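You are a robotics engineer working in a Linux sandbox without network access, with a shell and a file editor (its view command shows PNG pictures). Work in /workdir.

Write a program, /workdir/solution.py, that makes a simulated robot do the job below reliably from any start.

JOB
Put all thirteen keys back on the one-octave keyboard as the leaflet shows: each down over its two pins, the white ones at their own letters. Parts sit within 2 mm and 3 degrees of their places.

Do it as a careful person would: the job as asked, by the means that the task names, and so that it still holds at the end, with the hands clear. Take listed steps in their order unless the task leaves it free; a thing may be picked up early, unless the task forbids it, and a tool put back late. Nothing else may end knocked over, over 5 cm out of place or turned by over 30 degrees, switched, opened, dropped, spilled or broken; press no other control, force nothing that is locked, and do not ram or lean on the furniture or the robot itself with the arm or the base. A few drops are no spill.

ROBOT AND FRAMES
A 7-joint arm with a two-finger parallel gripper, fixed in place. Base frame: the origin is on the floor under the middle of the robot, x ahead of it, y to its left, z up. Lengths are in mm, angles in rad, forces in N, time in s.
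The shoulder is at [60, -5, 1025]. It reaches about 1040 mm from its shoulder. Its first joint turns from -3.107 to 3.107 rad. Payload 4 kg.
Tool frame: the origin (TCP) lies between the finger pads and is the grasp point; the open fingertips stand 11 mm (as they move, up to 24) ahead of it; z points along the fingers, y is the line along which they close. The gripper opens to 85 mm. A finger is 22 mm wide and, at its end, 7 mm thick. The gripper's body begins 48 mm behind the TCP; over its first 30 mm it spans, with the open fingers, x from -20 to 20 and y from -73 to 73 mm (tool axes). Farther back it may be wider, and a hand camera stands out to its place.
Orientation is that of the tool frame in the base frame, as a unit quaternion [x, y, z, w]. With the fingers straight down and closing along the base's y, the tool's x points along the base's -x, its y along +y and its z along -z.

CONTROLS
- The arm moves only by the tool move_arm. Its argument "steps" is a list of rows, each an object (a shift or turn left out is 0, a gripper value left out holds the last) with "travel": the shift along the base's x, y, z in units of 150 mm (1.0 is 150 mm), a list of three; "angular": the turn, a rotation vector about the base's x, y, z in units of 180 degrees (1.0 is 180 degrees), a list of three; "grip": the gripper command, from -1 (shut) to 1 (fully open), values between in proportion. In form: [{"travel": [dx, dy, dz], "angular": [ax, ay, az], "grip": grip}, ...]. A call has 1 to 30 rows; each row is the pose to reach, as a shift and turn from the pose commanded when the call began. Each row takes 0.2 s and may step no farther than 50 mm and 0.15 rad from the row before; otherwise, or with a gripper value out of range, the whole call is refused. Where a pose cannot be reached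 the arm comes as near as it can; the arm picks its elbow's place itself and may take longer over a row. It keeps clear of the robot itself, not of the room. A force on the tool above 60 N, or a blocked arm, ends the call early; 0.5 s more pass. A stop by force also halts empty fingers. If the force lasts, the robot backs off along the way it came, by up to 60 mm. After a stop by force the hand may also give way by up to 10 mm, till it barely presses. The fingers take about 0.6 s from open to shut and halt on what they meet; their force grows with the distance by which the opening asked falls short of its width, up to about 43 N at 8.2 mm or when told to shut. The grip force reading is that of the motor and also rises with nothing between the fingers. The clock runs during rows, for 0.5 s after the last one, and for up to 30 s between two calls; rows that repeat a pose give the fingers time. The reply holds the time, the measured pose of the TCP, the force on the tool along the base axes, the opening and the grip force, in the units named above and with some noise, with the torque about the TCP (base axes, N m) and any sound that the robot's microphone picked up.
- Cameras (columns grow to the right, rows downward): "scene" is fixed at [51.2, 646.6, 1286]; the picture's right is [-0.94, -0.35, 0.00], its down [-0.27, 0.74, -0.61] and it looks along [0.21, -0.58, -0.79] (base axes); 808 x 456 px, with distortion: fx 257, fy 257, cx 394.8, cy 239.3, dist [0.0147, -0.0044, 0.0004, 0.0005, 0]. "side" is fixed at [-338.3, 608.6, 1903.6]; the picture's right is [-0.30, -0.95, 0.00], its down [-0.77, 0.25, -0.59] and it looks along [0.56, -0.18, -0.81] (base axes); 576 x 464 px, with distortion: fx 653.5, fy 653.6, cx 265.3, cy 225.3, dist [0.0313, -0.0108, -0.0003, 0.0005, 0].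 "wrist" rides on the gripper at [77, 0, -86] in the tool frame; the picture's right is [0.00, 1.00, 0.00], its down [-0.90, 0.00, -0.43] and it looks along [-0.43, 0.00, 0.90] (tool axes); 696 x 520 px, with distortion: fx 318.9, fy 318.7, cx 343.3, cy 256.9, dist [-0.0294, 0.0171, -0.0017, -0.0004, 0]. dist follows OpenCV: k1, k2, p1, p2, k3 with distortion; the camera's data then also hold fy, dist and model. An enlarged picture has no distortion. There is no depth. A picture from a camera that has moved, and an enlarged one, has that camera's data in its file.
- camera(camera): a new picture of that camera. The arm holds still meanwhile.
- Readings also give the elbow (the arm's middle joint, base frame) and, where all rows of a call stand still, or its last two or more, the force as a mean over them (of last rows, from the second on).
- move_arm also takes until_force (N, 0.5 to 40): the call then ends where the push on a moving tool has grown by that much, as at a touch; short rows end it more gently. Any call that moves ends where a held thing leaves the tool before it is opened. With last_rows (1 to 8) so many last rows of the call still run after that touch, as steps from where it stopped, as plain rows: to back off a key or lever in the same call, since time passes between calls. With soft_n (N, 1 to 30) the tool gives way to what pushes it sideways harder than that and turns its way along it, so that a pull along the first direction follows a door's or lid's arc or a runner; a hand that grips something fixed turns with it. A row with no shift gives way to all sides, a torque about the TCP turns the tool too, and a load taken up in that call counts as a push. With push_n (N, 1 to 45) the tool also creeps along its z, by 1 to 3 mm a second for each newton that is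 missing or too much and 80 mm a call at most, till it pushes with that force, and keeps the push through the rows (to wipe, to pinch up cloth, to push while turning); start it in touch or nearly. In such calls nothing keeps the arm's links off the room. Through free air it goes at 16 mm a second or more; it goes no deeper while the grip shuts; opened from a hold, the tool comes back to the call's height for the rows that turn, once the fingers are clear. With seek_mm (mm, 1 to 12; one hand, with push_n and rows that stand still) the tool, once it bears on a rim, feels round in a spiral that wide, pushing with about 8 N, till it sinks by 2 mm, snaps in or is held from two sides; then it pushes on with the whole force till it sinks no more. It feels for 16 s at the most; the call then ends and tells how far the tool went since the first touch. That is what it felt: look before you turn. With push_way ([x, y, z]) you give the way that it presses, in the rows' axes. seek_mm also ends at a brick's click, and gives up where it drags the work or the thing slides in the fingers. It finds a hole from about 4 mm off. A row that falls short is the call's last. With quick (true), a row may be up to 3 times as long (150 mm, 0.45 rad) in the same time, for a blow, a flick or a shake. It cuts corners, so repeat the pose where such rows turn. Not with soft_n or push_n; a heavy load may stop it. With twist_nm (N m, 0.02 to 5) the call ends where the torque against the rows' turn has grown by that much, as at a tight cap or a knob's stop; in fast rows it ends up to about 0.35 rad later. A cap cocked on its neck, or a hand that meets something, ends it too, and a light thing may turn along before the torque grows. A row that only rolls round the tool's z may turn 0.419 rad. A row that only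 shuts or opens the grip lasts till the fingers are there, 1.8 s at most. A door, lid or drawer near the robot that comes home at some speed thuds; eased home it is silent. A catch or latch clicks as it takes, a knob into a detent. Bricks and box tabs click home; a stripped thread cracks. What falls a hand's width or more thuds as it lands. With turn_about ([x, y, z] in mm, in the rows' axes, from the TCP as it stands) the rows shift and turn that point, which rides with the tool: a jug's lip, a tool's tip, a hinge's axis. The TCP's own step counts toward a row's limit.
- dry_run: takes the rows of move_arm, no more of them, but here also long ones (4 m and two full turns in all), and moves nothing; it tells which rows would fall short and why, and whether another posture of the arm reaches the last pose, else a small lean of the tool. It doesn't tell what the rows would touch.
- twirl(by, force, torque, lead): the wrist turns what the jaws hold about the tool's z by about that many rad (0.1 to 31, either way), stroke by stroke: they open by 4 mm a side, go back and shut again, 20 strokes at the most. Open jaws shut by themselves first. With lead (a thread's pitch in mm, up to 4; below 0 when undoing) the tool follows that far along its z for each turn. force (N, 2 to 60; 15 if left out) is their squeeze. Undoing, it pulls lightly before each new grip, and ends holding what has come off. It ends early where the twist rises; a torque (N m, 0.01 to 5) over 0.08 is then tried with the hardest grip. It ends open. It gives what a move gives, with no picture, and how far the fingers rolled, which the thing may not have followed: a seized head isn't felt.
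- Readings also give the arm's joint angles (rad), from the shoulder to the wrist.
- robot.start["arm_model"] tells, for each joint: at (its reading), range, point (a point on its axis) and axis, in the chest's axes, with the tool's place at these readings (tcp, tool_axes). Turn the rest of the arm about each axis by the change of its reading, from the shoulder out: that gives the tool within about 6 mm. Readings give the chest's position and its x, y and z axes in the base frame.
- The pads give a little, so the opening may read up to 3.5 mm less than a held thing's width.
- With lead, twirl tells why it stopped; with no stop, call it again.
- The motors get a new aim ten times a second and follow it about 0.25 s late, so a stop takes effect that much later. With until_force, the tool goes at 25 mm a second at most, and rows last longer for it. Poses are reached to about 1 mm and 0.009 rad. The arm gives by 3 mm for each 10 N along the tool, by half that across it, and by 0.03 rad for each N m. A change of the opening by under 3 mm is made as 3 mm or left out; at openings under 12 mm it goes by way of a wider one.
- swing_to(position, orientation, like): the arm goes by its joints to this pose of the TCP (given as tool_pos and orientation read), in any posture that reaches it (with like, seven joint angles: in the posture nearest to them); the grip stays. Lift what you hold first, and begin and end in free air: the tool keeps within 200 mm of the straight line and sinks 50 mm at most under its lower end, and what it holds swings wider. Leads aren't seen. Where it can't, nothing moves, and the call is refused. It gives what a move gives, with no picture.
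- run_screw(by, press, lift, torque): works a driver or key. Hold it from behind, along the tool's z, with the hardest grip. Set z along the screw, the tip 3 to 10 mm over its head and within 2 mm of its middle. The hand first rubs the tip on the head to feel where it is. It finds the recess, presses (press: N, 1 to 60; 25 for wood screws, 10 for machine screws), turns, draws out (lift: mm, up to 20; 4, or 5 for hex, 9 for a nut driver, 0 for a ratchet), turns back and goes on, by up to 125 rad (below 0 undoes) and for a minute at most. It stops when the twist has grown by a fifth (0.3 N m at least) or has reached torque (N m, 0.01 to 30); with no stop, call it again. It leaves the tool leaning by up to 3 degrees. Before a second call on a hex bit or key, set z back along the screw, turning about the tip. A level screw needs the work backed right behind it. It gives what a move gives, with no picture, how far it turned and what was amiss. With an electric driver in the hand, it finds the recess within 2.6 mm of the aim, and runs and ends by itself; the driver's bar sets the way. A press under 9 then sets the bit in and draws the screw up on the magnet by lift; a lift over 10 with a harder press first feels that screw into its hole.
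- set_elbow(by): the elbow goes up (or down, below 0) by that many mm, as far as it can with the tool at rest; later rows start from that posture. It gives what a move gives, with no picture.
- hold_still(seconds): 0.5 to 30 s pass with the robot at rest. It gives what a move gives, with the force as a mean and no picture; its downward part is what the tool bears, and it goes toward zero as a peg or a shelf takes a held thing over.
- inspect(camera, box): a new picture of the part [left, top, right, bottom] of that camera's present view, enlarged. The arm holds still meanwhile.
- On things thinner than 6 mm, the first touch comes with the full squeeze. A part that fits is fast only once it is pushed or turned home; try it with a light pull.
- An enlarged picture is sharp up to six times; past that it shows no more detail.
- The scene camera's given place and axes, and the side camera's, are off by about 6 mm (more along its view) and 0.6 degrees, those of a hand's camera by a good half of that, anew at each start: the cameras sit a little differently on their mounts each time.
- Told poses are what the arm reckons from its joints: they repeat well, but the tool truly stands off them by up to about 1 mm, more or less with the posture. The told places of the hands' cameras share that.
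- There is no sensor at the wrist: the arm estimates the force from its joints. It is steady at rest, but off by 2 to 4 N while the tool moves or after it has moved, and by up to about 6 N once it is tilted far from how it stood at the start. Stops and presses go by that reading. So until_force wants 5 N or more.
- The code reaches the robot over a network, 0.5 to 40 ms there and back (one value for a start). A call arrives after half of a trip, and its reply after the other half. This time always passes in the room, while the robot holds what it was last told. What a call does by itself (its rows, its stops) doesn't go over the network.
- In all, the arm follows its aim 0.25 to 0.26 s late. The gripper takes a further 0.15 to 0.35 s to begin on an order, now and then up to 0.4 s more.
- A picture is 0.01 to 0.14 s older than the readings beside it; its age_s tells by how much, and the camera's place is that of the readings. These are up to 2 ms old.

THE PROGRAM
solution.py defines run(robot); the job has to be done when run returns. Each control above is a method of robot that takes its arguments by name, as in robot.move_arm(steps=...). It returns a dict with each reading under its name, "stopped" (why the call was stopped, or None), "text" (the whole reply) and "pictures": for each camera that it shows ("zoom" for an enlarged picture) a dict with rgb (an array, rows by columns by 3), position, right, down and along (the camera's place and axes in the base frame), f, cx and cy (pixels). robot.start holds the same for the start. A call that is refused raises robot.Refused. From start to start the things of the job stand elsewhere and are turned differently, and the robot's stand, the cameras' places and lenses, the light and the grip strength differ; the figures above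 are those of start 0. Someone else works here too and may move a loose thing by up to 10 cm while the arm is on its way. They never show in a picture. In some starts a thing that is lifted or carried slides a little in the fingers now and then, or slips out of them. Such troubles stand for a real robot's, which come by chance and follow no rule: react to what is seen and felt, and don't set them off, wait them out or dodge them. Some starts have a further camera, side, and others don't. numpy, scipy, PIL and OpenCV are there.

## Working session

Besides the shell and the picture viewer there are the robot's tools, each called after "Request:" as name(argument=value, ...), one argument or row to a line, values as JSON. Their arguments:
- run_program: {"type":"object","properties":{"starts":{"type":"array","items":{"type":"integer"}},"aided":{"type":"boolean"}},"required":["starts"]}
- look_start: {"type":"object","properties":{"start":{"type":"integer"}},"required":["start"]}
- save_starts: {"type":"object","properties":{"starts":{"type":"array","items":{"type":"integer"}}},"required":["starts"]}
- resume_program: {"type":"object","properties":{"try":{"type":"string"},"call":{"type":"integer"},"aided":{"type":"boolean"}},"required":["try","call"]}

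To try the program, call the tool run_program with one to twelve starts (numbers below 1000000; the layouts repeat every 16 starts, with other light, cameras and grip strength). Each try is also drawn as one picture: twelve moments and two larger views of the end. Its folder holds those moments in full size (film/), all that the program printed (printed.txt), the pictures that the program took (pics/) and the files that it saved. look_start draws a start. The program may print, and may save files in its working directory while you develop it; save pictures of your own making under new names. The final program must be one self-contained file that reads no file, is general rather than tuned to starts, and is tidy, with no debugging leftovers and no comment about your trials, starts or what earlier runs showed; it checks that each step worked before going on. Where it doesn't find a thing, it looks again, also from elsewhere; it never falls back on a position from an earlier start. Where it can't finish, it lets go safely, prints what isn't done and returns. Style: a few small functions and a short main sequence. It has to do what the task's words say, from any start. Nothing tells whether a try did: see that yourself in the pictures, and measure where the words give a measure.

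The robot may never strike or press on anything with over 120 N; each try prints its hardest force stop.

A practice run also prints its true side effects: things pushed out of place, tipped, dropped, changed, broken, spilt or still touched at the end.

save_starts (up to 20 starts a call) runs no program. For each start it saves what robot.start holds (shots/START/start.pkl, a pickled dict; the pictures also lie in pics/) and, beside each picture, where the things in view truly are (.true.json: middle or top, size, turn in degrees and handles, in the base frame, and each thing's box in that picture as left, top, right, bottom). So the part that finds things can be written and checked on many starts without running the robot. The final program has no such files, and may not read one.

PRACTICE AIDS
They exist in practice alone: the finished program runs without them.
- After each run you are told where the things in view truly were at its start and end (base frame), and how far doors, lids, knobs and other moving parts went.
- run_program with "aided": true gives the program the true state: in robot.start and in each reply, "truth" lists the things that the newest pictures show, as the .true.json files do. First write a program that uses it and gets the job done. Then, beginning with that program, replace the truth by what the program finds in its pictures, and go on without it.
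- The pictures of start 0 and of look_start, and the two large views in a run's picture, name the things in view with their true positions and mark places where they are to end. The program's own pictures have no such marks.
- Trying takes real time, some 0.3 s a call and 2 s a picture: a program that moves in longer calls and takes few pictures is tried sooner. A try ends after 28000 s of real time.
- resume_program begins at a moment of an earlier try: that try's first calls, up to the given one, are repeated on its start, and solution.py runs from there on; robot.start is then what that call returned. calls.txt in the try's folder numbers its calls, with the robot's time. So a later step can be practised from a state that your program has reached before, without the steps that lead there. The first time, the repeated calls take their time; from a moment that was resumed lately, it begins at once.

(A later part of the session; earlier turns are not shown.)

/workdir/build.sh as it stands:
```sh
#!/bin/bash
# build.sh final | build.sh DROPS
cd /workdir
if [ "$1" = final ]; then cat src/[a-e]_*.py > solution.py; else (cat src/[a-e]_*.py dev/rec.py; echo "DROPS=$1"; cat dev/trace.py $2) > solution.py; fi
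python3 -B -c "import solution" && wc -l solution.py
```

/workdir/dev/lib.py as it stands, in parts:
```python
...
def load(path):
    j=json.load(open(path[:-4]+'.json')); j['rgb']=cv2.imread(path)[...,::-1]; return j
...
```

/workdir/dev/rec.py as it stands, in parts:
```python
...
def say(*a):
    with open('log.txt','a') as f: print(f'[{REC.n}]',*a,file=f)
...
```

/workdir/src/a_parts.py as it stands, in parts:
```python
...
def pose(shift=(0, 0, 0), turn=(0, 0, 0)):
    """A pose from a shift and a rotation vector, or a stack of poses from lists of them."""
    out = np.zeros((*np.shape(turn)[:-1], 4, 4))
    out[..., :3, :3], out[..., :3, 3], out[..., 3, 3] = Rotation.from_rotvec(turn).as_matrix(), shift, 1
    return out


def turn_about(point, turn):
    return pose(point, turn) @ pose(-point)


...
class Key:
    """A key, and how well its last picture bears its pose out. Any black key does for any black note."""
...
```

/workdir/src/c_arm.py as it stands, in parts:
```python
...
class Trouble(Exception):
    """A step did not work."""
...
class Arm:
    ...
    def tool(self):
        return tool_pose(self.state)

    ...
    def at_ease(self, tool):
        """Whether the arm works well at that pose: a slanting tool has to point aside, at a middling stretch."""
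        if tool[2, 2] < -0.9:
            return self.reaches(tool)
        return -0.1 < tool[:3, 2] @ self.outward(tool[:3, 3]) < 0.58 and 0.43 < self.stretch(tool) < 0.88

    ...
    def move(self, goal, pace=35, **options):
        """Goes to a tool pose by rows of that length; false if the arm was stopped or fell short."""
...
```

```bash
cd /workdir; grep -c SETDOWN runs/035*/log.txt; cat > dev/tip.py <<'EOF'

# injected tipping: let the key go rolled on its side
_lower2=lower_onto_pins; _tipped=[]
def lower_onto_pins(bench,note):
    arm=bench.arm; rng=np.random.default_rng(int(abs(arm.tool[:3,3].sum())*10))
    key=arm.tool@arm.load.at
    goals=[pose(65*Z)@turn_about(key[:3,3],s*1.05*key[:3,1])@arm.aim for s in rng.permutation([1,-1])]
    goals=[g for g in goals if arm.at_ease(g)]
    if note in _tipped or rng.random()>.7 or not goals:
        _tipped.append(note); return _lower2(bench,note)
    _tipped.append(note)
    arm.move(pose(65*Z)@arm.aim); arm.move(goals[0]); say('INJECT',note,0.0)
    bench.lost,arm.load=Key(note,key),None
    raise Trouble('injected drop')
EOF
./build.sh 0 dev/tip.py
```

```text
runs/035_start7037/log.txt:3
runs/035_start8017/log.txt:0
runs/035_start8036/log.txt:3
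1391 solution.py
```

Request:
run_program(
  starts=[8029,8040,8043],
  aided=true,
)

```text
start 8029: the program ran to its end; ended at 1360 s after 956 calls; force stops 0; side effects: none; picture: runs/036_start8029/film.png
truly, at the start (base frame, mm): keyboard chassis middle [378.0, 346.0, 764.0], turned -45.0 degrees; white key middle [477.0, 131.0, 755.0], turned -45.0 degrees; white key middle [163.0, 443.0, 755.0], turned -45.0 degrees; white key middle [564.0, 4.0, 754.0], turned -138.0 degrees; white key middle [89.0, 516.0, 755.0], turned -45.0 degrees; white key middle [200.0, 406.0, 755.0], turned -45.0 degrees; white key middle [514.0, 95.0, 755.0], turned -45.0 degrees; white key middle [126.0, 479.0, 755.0], turned -45.0 degrees; white key middle [440.0, 168.0, 755.0], turned -45.0 degrees; black key middle [219.0, 597.0, 761.0], turned -45.0 degrees; black key middle [262.0, 555.0, 761.0], turned -45.0 degrees; black key middle [304.0, 513.0, 761.0], turned -45.0 degrees; black key middle [556.0, 262.0, 761.0], turned -45.0 degrees; black key middle [602.0, 217.0, 761.0], turned -45.0 degrees; work mat middle [366.0, 333.0, 743.0], turned -45.0 degrees
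truly, at the end (base frame, mm): keyboard chassis middle [378.0, 346.0, 764.0], turned -45.0 degrees; white key middle [307.0, 391.0, 775.0], turned -45.0 degrees; white key middle [324.0, 375.0, 775.0], turned -45.0 degrees; white key middle [341.0, 358.0, 775.0], turned -45.0 degrees; white key middle [357.0, 342.0, 775.0], turned -45.0 degrees; white key middle [374.0, 325.0, 775.0], turned -45.0 degrees; white key middle [391.0, 309.0, 775.0], turned -45.0 degrees; white key middle [408.0, 292.0, 775.0], turned -45.0 degrees; white key middle [424.0, 276.0, 775.0], turned -45.0 degrees; black key middle [420.0, 316.0, 781.0], turned -45.0 degrees; black key middle [381.0, 354.0, 781.0], turned -45.0 degrees; black key middle [401.0, 335.0, 781.0], turned -45.0 degrees; black key middle [333.0, 403.0, 781.0], turned -45.0 degrees; black key middle [353.0, 383.0, 781.0], turned -45.0 degrees; work mat middle [366.0, 333.0, 743.0], turned -45.0 degrees; leaflet middle [614.0, 505.0, 873.0], turned -44.0 degrees
F: injected drop
G: injected drop
A: injected drop
high C: injected drop
C#: injected drop
D#: injected drop
All thirteen keys are in their seats.

start 8040: the program ran to its end; ended at 1634 s after 1114 calls; force stops 0; side effects: none; picture: runs/036_start8040/film.png
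truly, at the start (base frame, mm): keyboard chassis middle [458.0, 341.0, 764.0], turned -45.0 degrees; white key middle [556.0, 126.0, 755.0], turned -45.0 degrees; white key middle [243.0, 438.0, 755.0], turned -45.0 degrees; white key middle [630.0, 52.0, 755.0], turned -45.0 degrees; white key middle [139.0, 540.0, 754.0], turned -159.0 degrees; white key middle [280.0, 401.0, 755.0], turned -45.0 degrees; white key middle [593.0, 89.0, 755.0], turned -45.0 degrees; white key middle [207.0, 475.0, 755.0], turned -45.0 degrees; white key middle [519.0, 162.0, 755.0], turned -45.0 degrees; black key middle [259.0, 622.0, 761.0], turned 30.0 degrees; black key middle [342.0, 550.0, 761.0], turned -45.0 degrees; black key middle [385.0, 507.0, 761.0], turned -45.0 degrees; black key middle [603.0, 269.0, 761.0], turned -36.0 degrees; black key middle [666.0, 208.0, 761.0], turned 79.0 degrees; work mat middle [446.0, 328.0, 743.0], turned -45.0 degrees
truly, at the end (base frame, mm): keyboard chassis middle [458.0, 341.0, 764.0], turned -45.0 degrees; white key middle [387.0, 386.0, 775.0], turned -45.0 degrees; white key middle [404.0, 370.0, 775.0], turned -45.0 degrees; white key middle [421.0, 353.0, 775.0], turned -45.0 degrees; white key middle [437.0, 337.0, 775.0], turned -45.0 degrees; white key middle [454.0, 320.0, 775.0], turned -45.0 degrees; white key middle [471.0, 303.0, 775.0], turned -45.0 degrees; white key middle [487.0, 286.0, 775.0], turned -45.0 degrees; white key middle [504.0, 270.0, 775.0], turned -45.0 degrees; black key middle [500.0, 311.0, 781.0], turned -45.0 degrees; black key middle [462.0, 349.0, 781.0], turned -45.0 degrees; black key middle [412.0, 398.0, 781.0], turned -45.0 degrees; black key middle [481.0, 330.0, 781.0], turned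 -45.0 degrees; black key middle [433.0, 378.0, 781.0], turned -45.0 degrees; work mat middle [446.0, 328.0, 743.0], turned -45.0 degrees; leaflet middle [656.0, 553.0, 873.0], turned -52.0 degrees
C: injected drop
D: injected drop
F: injected drop
G: injected drop
B: injected drop
C#: injected drop
D#: injected drop
F#: injected drop
All thirteen keys are in their seats.

start 8043: the program ran to its end; ended at 2336 s after 1575 calls; force stops 0; side effects: none; picture: runs/036_start8043/film.png
truly, at the start (base frame, mm): keyboard chassis middle [390.0, 350.0, 764.0], turned 20.0 degrees; white key middle [522.0, 167.0, 755.0], turned -45.0 degrees; white key middle [209.0, 479.0, 755.0], turned -45.0 degrees; white key middle [595.0, 20.0, 754.0], turned -128.0 degrees; white key middle [136.0, 553.0, 755.0], turned -45.0 degrees; white key middle [246.0, 443.0, 755.0], turned -45.0 degrees; white key middle [559.0, 130.0, 755.0], turned -45.0 degrees; white key middle [173.0, 516.0, 755.0], turned -45.0 degrees; white key middle [485.0, 204.0, 755.0], turned -45.0 degrees; black key middle [234.0, 647.0, 761.0], turned -21.0 degrees; black key middle [308.0, 591.0, 761.0], turned -45.0 degrees; black key middle [351.0, 549.0, 761.0], turned -45.0 degrees; black key middle [602.0, 298.0, 761.0], turned -45.0 degrees; black key middle [648.0, 252.0, 761.0], turned -45.0 degrees; work mat middle [412.0, 369.0, 743.0], turned -45.0 degrees
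truly, at the end (base frame, mm): keyboard chassis middle [390.0, 350.0, 764.0], turned 21.0 degrees; white key middle [320.0, 305.0, 775.0], turned 21.0 degrees; white key middle [342.0, 313.0, 775.0], turned 21.0 degrees; white key middle [364.0, 321.0, 775.0], turned 20.0 degrees; white key middle [385.0, 329.0, 775.0], turned 20.0 degrees; white key middle [407.0, 337.0, 775.0], turned 21.0 degrees; white key middle [430.0, 346.0, 775.0], turned 21.0 degrees; white key middle [452.0, 354.0, 775.0], turned 21.0 degrees; white key middle [474.0, 362.0, 775.0], turned 20.0 degrees; black key middle [435.0, 375.0, 781.0], turned 20.0 degrees; black key middle [410.0, 366.0, 781.0], turned 20.0 degrees; black key middle [346.0, 342.0, 781.0], turned 21.0 degrees; black key middle [320.0, 332.0, 781.0], turned 21.0 degrees; black key middle [384.0, 356.0, 781.0], turned 20.0 degrees; work mat middle [412.0, 369.0, 743.0], turned -45.0 degrees; leaflet middle [603.0, 604.0, 873.0], turned -37.0 degrees
C: injected drop
D: the key taken for it is the E
E: injected drop
F: injected drop
F: it slipped out of the fingers
F: it slipped out of the fingers
G: injected drop
A: injected drop
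B: injected drop
B: it slipped out of the fingers
high C: it is no longer where it was seen
C#: injected drop
D#: injected drop
D#: it is no longer where it was seen
D#: it slipped out of the fingers
F#: injected drop
G#: injected drop
G#: it slipped out of the fingers
All thirteen keys are in their seats.
```

```bash
cd /workdir; cat build.sh; wc -l src/*; cat src/a_parts.py src/b_vision.py
```

```text
#!/bin/bash
# build.sh final | build.sh DROPS
cd /workdir
if [ "$1" = final ]; then cat src/[a-e]_*.py > solution.py; else (cat src/[a-e]_*.py dev/rec.py; echo "DROPS=$1"; cat dev/trace.py $2) > solution.py; fi
python3 -B -c "import solution" && wc -l solution.py
  267 src/a_parts.py
  285 src/b_vision.py
  164 src/c_arm.py
  266 src/d_bench.py
  300 src/e_job.py
 1282 total
"""Puts the thirteen keys back on the one-octave keyboard, in the leaflet's order.

Parts are located by fitting their edges to the hand camera's pictures.
Poses are 4 x 4 matrices; lengths are in mm and angles in rad.
"""
from contextlib import suppress
from dataclasses import dataclass, replace
from functools import lru_cache, partial
from itertools import compress, product, starmap
from statistics import median_low

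import cv2
import numpy as np
from numpy.linalg import inv, norm
from scipy.optimize import least_squares
from scipy.spatial import ConvexHull
from scipy.spatial.transform import Rotation

X, Y, Z = np.eye(3)


# ---------------------------------------------------------------- poses

def pose(shift=(0, 0, 0), turn=(0, 0, 0)):
    """A pose from a shift and a rotation vector, or a stack of poses from lists of them."""
    out = np.zeros((*np.shape(turn)[:-1], 4, 4))
    out[..., :3, :3], out[..., :3, 3], out[..., 3, 3] = Rotation.from_rotvec(turn).as_matrix(), shift, 1
    return out


def turn_about(point, turn):
    return pose(point, turn) @ pose(-point)


def apply(at, points):
    return np.asarray(points) @ at[:3, :3].T + at[:3, 3]


def apply_each(poses, points):
    return points @ poses[:, :3, :3].swapaxes(1, 2) + poses[:, None, :3, 3]


def offset(a, b):
    """The shift and turn from pose a to pose b, in a's axes."""
    step = inv(a) @ b
    return np.r_[step[:3, 3], Rotation.from_matrix(step[:3, :3]).as_rotvec()]


def unit(v):
    return v / np.maximum(norm(v, axis=-1, keepdims=True), 1e-9)


def wrap(angle):
    return (angle + np.pi) % (2 * np.pi) - np.pi


def bearing(v):
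    return np.arctan2(v[..., 1], v[..., 0])


def levelled(at, height):
    return pose((*at[:2, 3], height), (bearing(at[:3, 1]) - np.pi / 2) * Z)


def swing(a, b):
    """The shortest turn from direction a to direction b."""
    axis = np.cross(a, b)
    return unit(axis) * np.arctan2(norm(axis), a @ b)


# ---------------------------------------------------------------- the parts' shapes

# The chassis frame: origin under its middle, x from low to high notes, y toward the letters.
BED = 20.0
NOTES = ("C", "C#", "D", "D#", "E", "F", "F#", "G", "G#", "A", "A#", "B", "high C")
WHITES = [note for note in NOTES if "#" not in note]
BLACKS = [note for note in NOTES if "#" in note]
TAIL_X = dict(zip(NOTES, (-86.75, -72.75, -58.75, -44.75, -30.75, -16.82, -3.38,
                          10.06, 23.5, 36.94, 50.38, 63.82, 82.25)))
HEAD_X = dict(zip(WHITES, (np.arange(8) - 3.5) * 23.5))
TAIL_WIDTH = dict(zip(WHITES, (13.3, 13.3, 13.3, 12.15, 12.15, 12.15, 12.15, 22.3)))
PIN_TIPS = [*((x, 40, 36) for x in TAIL_X.values()), *((x, -63, 30.5) for x in HEAD_X.values()),
            *((TAIL_X[note], -18, 30.5) for note in BLACKS)]
LETTER_HUE = dict(zip(WHITES, (0, 24, 52, 118, 182, 224, 282, 0)))

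# A point on an edge: its direction, the normals and tones of the faces to its left and right,
# and, for the outline of a pin, the pin's radius.
EDGE = np.dtype([("at", float, 3), ("along", float, 3), ("faces", float, (2, 3)),
                 ("tones", float, 2), ("radius", float)])


@dataclass(eq=False)
class Shape:
    edges: np.ndarray
    solids: list  # convex pieces, as the planes that bound them


def solid(points):
    return np.unique(ConvexHull(np.array(list(points))).equations.round(6), axis=0)


def block(xs, ys, zs):
    return solid(product(xs, ys, zs))


def moved(solids, at):
    back = inv(at)
    return [planes @ back for planes in solids]


def joined(parts):
    """One shape out of several, each given with its pose."""
    edges, solids = [], []
    for shape, at in parts:
        part, turn = shape.edges.copy(), at[:3, :3].T
        part["at"], part["along"], part["faces"] = apply(at, part["at"]), part["along"] @ turn, part["faces"] @ turn
        edges.append(part)
        solids += moved(shape.solids, at)
    return Shape(np.concatenate(edges), solids)


def distances(points, solids):
    """For each point, a lower bound on its distance from the nearest solid; below 0 inside one."""
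    return np.min([(points @ planes[:, :3].T + planes[:, 3]).max(axis=-1) for planes in solids], axis=0, initial=np.inf)


def line(a, b, faces, tones, radius=0.0):
    a, b = np.array(a, float), np.array(b, float)
    count = int(1.8 * np.sqrt(max(norm(b - a) - 1.5, 0)))
    return np.array([(a + (b - a) * (i + 1) / (count + 1), unit(b - a), faces, tones, radius)
                     for i in range(count)], EDGE)


def ring(centre, radius, tones, count, slants=(0, 0)):
    """A level circle; slants are the angles by which the faces inside and outside it lean outward."""
    spokes = [np.cos(a) * X + np.sin(a) * Y for a in np.arange(count) * 2 * np.pi / count]
    return np.array([(centre + radius * s, np.cross(Z, s), [np.cos(a) * Z + np.sin(a) * s for a in slants], tones, 0)
                     for s in spokes], EDGE)


def pin(x, y, top):
    foot, shoulder, dull = (x, y, BED), (x, y, top - 4), (-2, -2)
    return np.concatenate([line(foot, shoulder, (Z, Z), (0, -2), -1.96), line(foot, shoulder, (Z, Z), (-2, 0), 1.96),
                           ring(foot, 1.96, dull, 8, (np.pi / 2, np.pi)), ring(shoulder, 1.96, dull, 8, (1.2, np.pi / 2)),
                           ring((x, y, top), 0.5, dull, 8, (0, 1.2))])


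def prism(foot, top, tone):
    """The edges between two level outlines that run anticlockwise."""
    count = len(foot)
    walls = [unit(np.cross(foot[(i + 1) % count] - foot[i], top[i] - foot[i])) for i in range(count)]
    edges = []
    for i, wall in enumerate(walls):
        j = (i + 1) % count
        edges += [line(top[i], top[j], (Z, wall), tone), line(foot[i], foot[j], (wall, -Z), tone)]
        if wall.any() and walls[i - 1].any():
            edges.append(line(foot[i], top[i], (walls[i - 1], wall), tone))
    return np.concatenate(edges)


def oblong(x0, x1, y0, y1, z):
    return np.array([(x0, y0, z), (x1, y0, z), (x1, y1, z), (x0, y1, z)], float)


def chassis_shapes():
    """The chassis by its rounded outline, and by its sharp marks: letter discs and pins."""
    frame = [(-124.5, 124.5, 54.5, 91.5, 33.5), (-124.5, -96, -91.5, 54, 23.5), (96, 124.5, -91.5, 54, 23.5)]
    solids = [block(b[:2], b[2:4], (0, b[4])) for b in frame] + [block((-96, 96), (-90, 55), (0, BED))]
    outline = [prism(oblong(*b[:4], 0), oblong(*b), 0) for b in frame]
    marks = [ring((x, 72, 34.6), 7.5, (1, 0), 24) for x in HEAD_X.values()]
    marks += [pin(*tip) for tip in PIN_TIPS]
    return Shape(np.concatenate(outline), solids), Shape(np.concatenate(marks), solids)


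def white_shape(note):
    head, tail, top = HEAD_X[note] - TAIL_X[note], TAIL_WIDTH[note] / 2, 8.9
    left, right = head - 11.15, head + 11.15
    plan = np.array([(left, -69.9), (right, -69.9), (right, -20), (tail, -20),
                     (tail, 69.9), (-tail, 69.9), (-tail, -20), (left, -20)]).round(1)
    edges = [prism(np.c_[plan, [-top] * 8], np.c_[plan, [top] * 8], 1),
             ring((head, -53, 9.25), 7.5, (0, 1), 24), ring((0, 58.05, top), 2.27, (0, 1), 16)]
    return Shape(np.concatenate(edges), [block((left, right), (-69.9, -20), (-top, top)),
                                         block((-tail, tail), (-69.9, 69.9), (-top, top))])


def black_shape():
    foot, waist = oblong(-5.6, 5.6, -43.9, 43.9, -14.9), oblong(-5.6, 5.6, -43.9, 43.9, 3.9)
    cap, crown = oblong(-5.6, 5.6, -43.9, 22, 3.9), oblong(-4.6, 4.6, -37.7, 21.6, 14.9)
    upper = prism(cap, crown, -1)
    edges = [prism(foot, waist, -1), upper[upper["at"][:, 2] > 4], ring((0, 32, 3.9), 2.3, (-2, -1), 16)]
    edges = np.concatenate(edges)
    seam = (abs(edges["at"][:, 2] - 3.9) < 0.01) & (abs(edges["at"][:, 1] + 11) < 32.8)
    return Shape(edges[~seam], [solid([*foot, *waist]), solid([*(cap - Z), *crown])])


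def fingertip_shape():
    """The open fingers' tips in the tool frame, as the hand camera sees them."""
    edges = []
    for side in (1, -1):
        corners = [(11, 49, 11), (11, 43, 11)], [(8, 42.5, 11), (-8, 42.5, 11)], [(-11, 42.5, 8), (-11, 42.5, -20)]
        edges += [line(*(np.array(ends) * (1, side, 1) + (0.55, -0.1, -0.5))[::side], (-Z, -Z), (-1, 0)) for ends in corners]
    return Shape(np.concatenate(edges), [])


def tip_ahead(opening):
    """How far the fingertips stand ahead of the TCP; they swing on an arc."""
    return np.sqrt(57.0 ** 2 - (opening / 2 - 6) ** 2) - 32.8


def gripper_solids(opening):
    tip, pad = tip_ahead(opening), opening / 2
    solids = [block((-20, 20), (-75, 75), (-80, -50))]
    for side in (1, -1):
        solids.append(block((-12, 12.5), (side * (pad - 0.6), side * (pad + 15)), (tip - 39, tip + 1)))
        solids.append(block((-19, 19), (side * (pad + 1), side * 75), (-80, tip - 46)))
        solids.append(block((-13, 13), (side * (pad + 1), side * (pad + 25)), (tip - 50, tip - 30)))
    return solids


def hand_points(opening):
    """Points on the fingers, the gripper's body and the camera, in the tool frame."""
    pads = product(np.linspace(-11, 11, 7), (0, 3.5, 7), (0, 5, 10, 20, 30, 40))
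    ribs = product(np.linspace(-7.5, 7.5, 5), (10, 12.6), (4, 10, 20, 30, 40))
    fingers = [(x, side * (opening / 2 + out), tip_ahead(opening) - back) for x, out, back in (*pads, *ribs) for side in (1, -1)]
    return np.array([*fingers, *product((-20, 20), np.linspace(-73, 73, 9), [-48]),
                     *product((-40, 60, 100), np.linspace(-45, 45, 5), [-78])])


OUTLINE, MARKS = chassis_shapes()
PINS = [block((x - 2, x + 2), (y - 2, y + 2), (BED, top)) for x, y, top in PIN_TIPS]
FINGERTIPS = fingertip_shape()
BLACK_KEY = black_shape()
SHAPE = {note: white_shape(note) if note in WHITES else BLACK_KEY for note in NOTES}
# A key's frame lies in the middle of its shank; HALF is half the shank's size.
HALF = {note: np.array((TAIL_WIDTH[note] / 2, 70, 9) if note in WHITES else (5.75, 44, 15)) for note in NOTES}
SPINE = {note: np.outer((-0.8, 0, 0.8), HALF[note] * Y) for note in NOTES}
SEAT = {note: pose((TAIL_X[note], 52 - HALF[note][1], BED + HALF[note][2])) for note in NOTES}


@lru_cache
def keyboard_shape(*notes):
    """The chassis' marks together with the keys of those notes, in their seats."""
    return joined([(MARKS, pose()), *((SHAPE[note], SEAT[note]) for note in notes)])


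@dataclass(eq=False)
class Key:
    """A key, and how well its last picture bears its pose out. Any black key does for any black note."""
    note: str
    at: np.ndarray
    score: float = 0.0
    view: object = None

    @property
    def points(self):
        return apply(self.at, SHAPE[self.note].edges["at"])

    @property
    def solids(self):
        return moved(SHAPE[self.note].solids, self.at)

    @property
    def stands(self):
        return abs(self.at[2, 1]) > 0.85

    def seen_from(self, frame):
        return Key(self.note, inv(frame) @ self.at, self.score)


# ---------------------------------------------------------------- seeing

CHANCE = np.random.default_rng(0)
# The freedom of a fit: how far a pose may be off along and about its own axes.
LEVEL = (20, 20, 20, 0.003, 0.003, 0.1)
FLAT = (8, 8, 0.15, 0.001, 0.001, 0.1)
TUMBLED = (8, 8, 8, 0.14, 0.5, 0.14)
WAYS = 12  # how many directions of edges a rough search tells apart
GRAZING = 0.12  # glossy faces seen more flatly than this only mirror their background


class View:
    """A picture without distortion, with its camera's pose and the solids that block its sight."""

    def __init__(self, picture, at=None, blinds=()):
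        self.f, self.centre = picture["f"], np.array([picture["cx"], picture["cy"]])
        self.lens = np.array([[self.f, 0, picture["cx"]], [0, self.f, picture["cy"]], [0, 0, 1]])
        rgb = np.ascontiguousarray(picture["rgb"])
        if picture.get("dist") is not None:
            rgb = cv2.undistort(rgb, self.lens, np.array(picture["dist"], float))
        self.rgb = cv2.GaussianBlur(rgb.astype(np.float32), (0, 0), 0.7)
        self.size = np.array(rgb.shape[1::-1])
        axes = Rotation.from_matrix(np.c_[picture["right"], picture["down"], picture["along"]])
        self.at = pose(picture["position"], axes.as_rotvec()) if at is None else at
        self.blinds = list(blinds)

    def scale(self, at):
        return self.f / norm(self.at[:3, 3] - at[:3, 3])

    def pixels(self, points):
        seen = apply(inv(self.at), points)
        return seen[..., :2] / np.maximum(seen[..., 2:], 1) * self.f + self.centre

    def shows(self, points, solids=()):
        pixels = self.pixels(points)
        shown = ((pixels > 4) & (pixels < self.size - 5)).all(axis=1)
        for planes in [*self.blinds, *solids]:
            height = points @ planes[:, :3].T + planes[:, 3] + 0.2
            climb = (self.at[:3, 3] - points) @ planes[:, :3].T + 1e-9
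            crossing = -height / climb
            shown &= np.where(climb < 0, crossing, 0).max(axis=1) >= np.where(climb > 0, crossing, 1).min(axis=1)
        return shown

    def colours(self, pixels, quality=cv2.INTER_CUBIC):
        return cv2.remap(self.rgb, pixels.astype(np.float32), None, quality, borderMode=cv2.BORDER_REPLICATE)


def edges_in_sight(view, shape, at, solids):
    """The edge points that the view shows, with their normals in the picture, the change in
    lightness to be expected along these, and how far they move along them with the pose."""
    edges, eye = shape.edges, apply(inv(at), view.at[:3, 3])
    sight = unit(eye - edges["at"])
    right = np.cross(edges["along"], sight)
    points = edges["at"] + unit(right) * edges["radius"][:, None]
    facing = (edges["faces"] * sight[:, None]).sum(axis=2) > GRAZING
    light = facing * (edges["tones"] + 0.5 * (edges["faces"] @ at[2, :3]) * (edges["tones"] != 0))
    dull_crease = facing.all(axis=1) & (edges["tones"] < -1).all(axis=1)
    used = facing.any(axis=1) & ~dull_crease & (norm(right, axis=1) > 0.45)
    used &= view.shows(apply(at, points), [*moved(shape.solids, at), *solids])
    points, rises = points[used], np.round(2 * (light[used, 1] - light[used, 0]))
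    pixels = view.pixels(apply(at, points))
    flow = np.stack([view.pixels(apply(at, points + 0.01 * axis)) - pixels for axis in (X, Y, Z)], axis=2) / 0.01
    normals = unit(np.einsum("nij,nj->ni", flow, edges["along"][used]))[:, ::-1] * (-1, 1)
    pull = np.einsum("ni,nij->nj", normals, flow)
    return points, normals, rises, np.c_[pull, np.cross(points, pull)]


def nearest_steps(view, pixels, normals, rises, span):
    """How far along each normal the likeliest step in colour lies, and how clear it is from 0 to 1."""
    ticks = np.arange(-np.ceil(span) - 1, np.ceil(span) + 1.1, 0.5)
    across = pixels[:, None] + ticks[:, None] * normals[:, None]
    aside = (normals[:, ::-1] * (1.5, -1.5))[:, None]
    profile = sum(view.colours(across + k * aside) for k in (-1, 0, 1)) / 3
    slope = profile[:, 2:] - profile[:, :-2]
    steep = norm(slope, axis=2)
    before, here, after = steep[:, :-2], steep[:, 1:-1], steep[:, 2:]
    contrast = here * ((here >= before) & (here > after)) / (norm(profile[:, 2:-2], axis=2) + 40)
    expected = np.where(slope[:, 1:-1].sum(axis=2) * rises[:, None] < 0, 0.25, 1)
    best = np.arange(len(pixels)), (contrast * expected * np.exp(-(ticks[2:-2] / span) ** 2)).argmax(axis=1)
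    fine = 0.25 * (before - after)[best] / np.minimum((before - 2 * here + after)[best], -1e-6)
    return ticks[2:-2][best[1]] + fine.clip(-0.5, 0.5), ((contrast[best] - 0.015) / 0.03).clip(0, 1)


def match_edges(view, shape, at, span, solids):
    points, normals, rises, slopes = edges_in_sight(view, shape, at, solids)
    if not len(points):
        return rises, rises, slopes
    return *nearest_steps(view, view.pixels(apply(at, points)), normals, rises, span), slopes


def fit(views, shape, guess, error, freedom, solids=()):
    """Refines a pose that is up to error mm off.

    Returns the pose and the share of the edges in sight that most of the pictures bear out.
    """
    at, stiffness = guess, 1 / np.square(freedom)
    scales = [view.scale(guess) for view in views]
    for reach in error * np.array([1, 1, 0.6, 0.35, 0.2, 0.1, 0]):
        spans = [max(reach * scale, 2.5) for scale in scales]
        matches = [match_edges(view, shape, at, span, solids) for view, span in zip(views, spans)]
        misses, weights, slopes = map(np.concatenate, zip(*matches))
        counts = [len(match[0]) for match in matches]
        if min(counts) < 25:
            return guess, 0.0
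        step, drift = np.zeros(6), offset(guess, at)
        for slack in max(spans) * np.array([1, 0.5, 0.25, 0.15, 0.15]):
            trust = weights / (slack ** 2 + (misses - slopes @ step) ** 2) / 4
            step = np.linalg.solve((slopes.T * trust) @ slopes + np.diag(stiffness),
                                   (slopes.T * trust) @ misses - stiffness * drift)
        at = at @ pose(step[:3], step[3:])
    support = weights * (abs(misses - slopes @ step) < max(0.7, 0.45 * max(scales)))
    return at, median_low(part.mean() for part in np.split(support, np.cumsum(counts)[:-1]))


def slide_onto(view, shape, guess, solids=()):
    """Of many level shifts and turns of the guess, the one that puts most edges on steps in colour."""
    points, normals, rises, _ = (part[::2] for part in edges_in_sight(view, shape, guess, solids))
    if len(points) < 12:
        return guess
    shifts = np.array(list(product(np.linspace(-12, 12, 11), np.linspace(-12, 12, 11), [0])))
    turned = [turn_about(guess[:3, 3], turn * Z) @ guess for turn in np.linspace(-0.18, 0.18, 9)]
    pixels = view.pixels(np.concatenate([apply(at, points) + shifts[:, None] for at in turned]))
    left, right = (view.colours(pixels + side * view.scale(guess) * normals, cv2.INTER_LINEAR) for side in (-1.6, 1.6))
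    step = (right - left) / (right + left + 40)
    support = np.tanh(2 * abs(step).sum(axis=2)) * (step.sum(axis=2) * rises >= 0)
    turn, shift = divmod(support.mean(axis=1).argmax(), len(shifts))
    return pose(shifts[shift]) @ turned[turn]


def best_spots(view, feature, height, inside, outside, cell, turns, count):
    """Level poses at which a feature is high in the inside boxes and low in the outside ones.

    Boxes are (x, y, width, length) on the plane at that height. Returns (contrast, pose), best first.
    """
    eye, look = view.at[:3, 3], view.at[:3, :3] @ inv(view.lens) @ (*view.size / 2, 1)
    half = int(min(1.15 * view.size[0] / 2 / view.f * (eye[2] - height), 900) / cell)
    middle = eye + look * (height - eye[2]) / min(look[2], -0.5)
    grid = np.array([[cell, 0, -half * cell], [0, cell, -half * cell], [0, 0, 0], [0, 0, 1]])
    found = []
    for turn in turns:
        plane = pose((*middle[:2], height), turn * Z)
        plan = cv2.warpPerspective(feature, view.lens @ (inv(view.at) @ plane @ grid)[:3], (2 * half, 2 * half),
                                   flags=cv2.INTER_LINEAR | cv2.WARP_INVERSE_MAP, borderMode=cv2.BORDER_REPLICATE)
        high, low = ([np.roll(cv2.blur(plan, (int(w / cell) | 1, int(l / cell) | 1)),
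                              (-round(y / cell), -round(x / cell)), (0, 1)) for x, y, w, l in boxes]
                     for boxes in (inside, outside))
        contrast = 0.7 * (np.min(high, 0) - np.max(low, 0)) + 0.3 * (np.mean(high, 0) - np.mean(low, 0))
        rows, columns = np.nonzero((contrast == cv2.dilate(contrast, np.ones((9, 9)))) & (contrast > 0.05))
        points = apply(plane, np.c_[columns - half, rows - half, 0 * rows] * cell)
        shown = view.shows(points)
        found += [(value, point, turn) for value, point in zip(contrast[rows, columns][shown], points[shown])]
    spots = []
    for value, point, turn in sorted(found, key=lambda spot: -spot[0]):
        if len(spots) < count and all(norm(point - at[:3, 3]) > 25 for _, at in spots):
            spots.append((value, pose(point, turn * Z)))
    return spots


def spot_chassis(view, heights):
    """The best match for the chassis' red frame, as (contrast, rough pose)."""
    red, green, blue = np.log(view.rgb + 10).transpose(2, 0, 1)
    redness = (2.5 * (red - green - abs(green - blue))).clip(0, 1)
    inside = [(-110, -20, 22, 135), (110, -20, 22, 135), (-70, 73, 105, 32), (70, 73, 105, 32)]
    outside = [(0, -25, 165, 120), (-142, 0, 20, 180), (142, 0, 20, 180), (0, 112, 240, 20), (0, -108, 240, 20)]
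    spots = [spot for height in heights if height < view.at[2, 3] - 150
             for spot in best_spots(view, redness, height + 25, inside, outside, 7, np.arange(48) * np.pi / 24, 1)]
    contrast, at = max(spots, key=lambda spot: spot[0], default=(0, np.eye(4)))
    return contrast, at @ pose(-25 * Z)


def spot_keys(view, note, height):
    """Rough poses of bars of that key's size that are light, for a white key, or dark and without colour."""
    least, most, long = view.rgb.min(axis=2), view.rgb.max(axis=2), HALF[note][1]
    colour = np.log(least + most + 20) if note in WHITES else -np.log(3 * most - 2 * least + 20)
    inside = [(0, y * long, 9, 0.38 * long) for y in np.linspace(-0.76, 0.76, 5)]
    outside = [(x, 0, 6, 1.8 * long) for x in (-24, 24)] + [(0, y, 12, 6) for y in (-long - 12, long + 12)]
    return [at for _, at in best_spots(view, colour, height, inside, outside, 2, np.arange(36) * np.pi / 36, 25)]


def wrong_letter(view, note, at):
    """From 0 to 1: how far the colour of a white key's letter disc is from that note's; half if it faces away."""
    if unit(view.at[:3, 3] - at[:3, 3]) @ at[:3, 2] < 0.4:
        return 0.5
    spots = apply(at, ring((HEAD_X[note] - TAIL_X[note], -53, 9.25), 6.2, (0, 0), 16)["at"])
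    spots = spots[view.shows(spots, moved(SHAPE[note].solids, at))]
    if len(spots) < 8:
        return 0.0
    colour = np.median(view.colours(view.pixels(spots)[None]), axis=1, keepdims=True) / 255
    hue, saturation, _ = cv2.cvtColor(colour, cv2.COLOR_RGB2HSV)[0, 0]
    return 1.0 if saturation < 0.15 else min(abs(wrap(np.radians(hue - LETTER_HUE[note]))), 1.0)


def fit_key(views, guess, error, freedom, solids=()):
    at, score = fit(views, SHAPE[guess.note], guess.at, error, freedom, solids)
    if guess.note in WHITES:
        score -= 0.25 * wrong_letter(views[-1], guess.note, at)
    return Key(guess.note, at, score, views[-1])


def ranked(keys):
    return sorted(keys, key=lambda key: -key.score)


def best(keys, margin=0.0):
    """The first of the keys that fits as well as any, give or take the margin."""
    keys = list(keys)
    return next(key for key in keys if key.score >= ranked(keys)[0].score - margin)


def strokes(view, points, ahead):
    """The pixels of these points, and the ways that lead from them to the points ahead."""
    pixels = view.pixels(points)
    return pixels, bearing(view.pixels(ahead) - pixels)


def cells(view, pixels, ways):
    columns, rows = np.moveaxis((pixels + 0.5).clip(0, view.size - 1).astype(int), -1, 0)
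    return np.rint(ways * WAYS / np.pi).astype(int) % WAYS, rows, columns


def gap_maps(view, pixels, ways):
    """For each way and pixel, the distance to the nearest of these strokes that runs about that way."""
    maps = np.ones((WAYS, *view.size[::-1]), np.uint8)
    for lean in (-0.5, 0.5):
        maps[cells(view, pixels, ways + lean * np.pi / WAYS)] = 0
    return np.array([cv2.distanceTransform(one, cv2.DIST_L2, 3) for one in maps]).clip(max=99)


def strange_edges(view, known):
    """Gap maps of the edges in a picture that belong neither to the gripper nor to a known shape."""
    dx, dy = (cv2.Sobel(125 * np.log(view.rgb + 25), -1, *order) for order in ((1, 0), (0, 1)))
    rows, columns = np.nonzero(cv2.Canny(np.int16(dx), np.int16(dy), 30, 70, L2gradient=True))
    pixels, ways = np.c_[columns, rows], np.angle(np.square(1j * dx - dy)[rows, columns].sum(axis=1)) / 2
    edges = known.edges[view.shows(known.edges["at"], known.solids)]
    points = edges["at"] + np.arange(-5, 5.5, 0.5)[:, None, None] * edges["along"]
    strange = gap_maps(view, *strokes(view, points[:-1], points[1:]))[cells(view, pixels, ways)] > view.f / 140
    strange &= view.shows(apply(view.at, np.c_[pixels - view.centre, 0 * rows + view.f]))
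    return gap_maps(view, pixels[strange], ways[strange])


def edge_support(view, gaps, note, poses, blur):
    """For many poses of a key at once, the share of its edges that lie within about blur mm of a stroke."""
    edges = SHAPE[note].edges[::2 * blur]
    points, ahead = (apply_each(poses, edges["at"] + step * edges["along"]) for step in (0, 1))
    eyes = apply_each(inv(poses), view.at[None, :3, 3])
    facing = (np.inner(eyes[:, 0], edges["faces"]) > (edges["faces"] * edges["at"][:, None]).sum(axis=2) + 20).any(axis=2)
    misses = gaps[cells(view, *strokes(view, points, ahead))] * norm(eyes, axis=2) / (view.f * blur)
    return (facing / (1 + misses ** 2)).sum(axis=1) / (facing.sum(axis=1) + 3)


def scattered(note, spot, spread, solids):
    """Very many chance poses of a key round a spot, lying or standing near enough to the solids to rest on them."""
    draws = CHANCE.uniform(-1, 1, (120000, 6))
    shifts, angles = (draws[:, :3] + Z) * (spread, spread, 32), draws[:, 3:] ** (1, 3, 1) * (np.pi, 0.6, np.pi)
    shifts[::20, 2], angles[::20, 1] = HALF[note][1], np.pi / 2
    poses = spot @ pose(shifts, Rotation.from_euler("ZXY", angles).as_rotvec())
    return poses[abs(distances(apply_each(poses, SPINE[note]), solids).min(axis=1) - 12) < 11]


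def sift(poses, merit):
    """Narrows many poses down to a few of high merit, trying chance steps and turns on those that are left."""
    merits = merit(poses, 3)
    for count, blur, rounds in ((4000, 3, 12), (1000, 2, 40), (250, 1, 100)):
        poses = poses[merits.argsort()[-count:]]
        merits = merit(poses, blur)
        for _ in range(rounds):
            steps = CHANCE.normal(0, (1, 4, 1, 0.03, 0.2, 0.03), (count, 6)) * CHANCE.uniform(0, blur, (count, 1))
            steps[:, 4] += np.pi / 2 * CHANCE.integers(-4, 4, count).clip(0)
            varied = poses @ pose(steps[:, :3], steps[:, 3:]) @ pose(turn=np.outer(CHANCE.random(count) < 0.2, np.pi * Z))
            values = merit(varied, blur)
            poses[values > merits], merits = varied[values > merits], np.maximum(values, merits)
    return poses[merits.argsort()[-30:]]


def hunt(measure, guesses):
    """Fits a key from each guess, and then from chance variations and half turns of the best fits."""
    keys = [measure(guess, 4) for guess in guesses]
    for count in (8, 4, 2, 1):
        keys = ranked(keys)[:count]
        varied = [key.at @ pose(*np.split(CHANCE.normal(0, TUMBLED) / 2, 2)) for key in keys * (16 // count)]
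        varied += [keys[0].at @ pose(turn=np.pi * axis) for axis in (X, Y, Z)]
        keys += [measure(Key(keys[0].note, at), 2.5) for at in varied]
    return best(keys)
```

```bash
cd /workdir; python3 dev/odd.py '036*' | grep -E "UNWIND|out of reach|slipped|taken for" | cut -c1-120 | head -20
```

```text
[291] UNWIND [ 2.86 1.53 1.61 2.18 -1.18 0.88 -0.49] [ 1.03 0.3 -0.01 1.25 -0. 1.59 0. ]
[867] UNWIND [ 0.07 1.09 -1.03 2.18 -1.19 -0.1 2.56] [ 1.16 0.3 -0.07 1.25 0.02 1.59 -0.02]
[992] UNWIND [ 2.32 1.8 1.94 1.66 -1.28 1.35 -0.7 ] [ 0.92 0.3 0.01 1.25 -0.01 1.59 0. ]
[126] PRINT D: the key taken for it is the E
[343] PRINT F: it slipped out of the fingers
[441] PRINT F: it slipped out of the fingers
[690] UNWIND [-0.8 0.86 -0.6 2.31 1.27 -0.35 0.1 ] [ 0.29 0.3 -0.01 1.25 0. 1.58 -0. ]
[755] PRINT B: it slipped out of the fingers
[1080] PRINT D#: it slipped out of the fingers
[1216] UNWIND [ 1.74 1.71 1.72 1.93 -1.15 0.81 -2.15] [ 0.17 0.3 -0. 1.25 0. 1.59 0. ]
[1280] UNWIND [ 0.25 1.07 -1.15 2.18 -1.22 -0.2 -0.67] [ 1.32 0.3 -0.06 1.25 0.02 1.59 -0.02]
[1377] PRINT G#: it slipped out of the fingers
```

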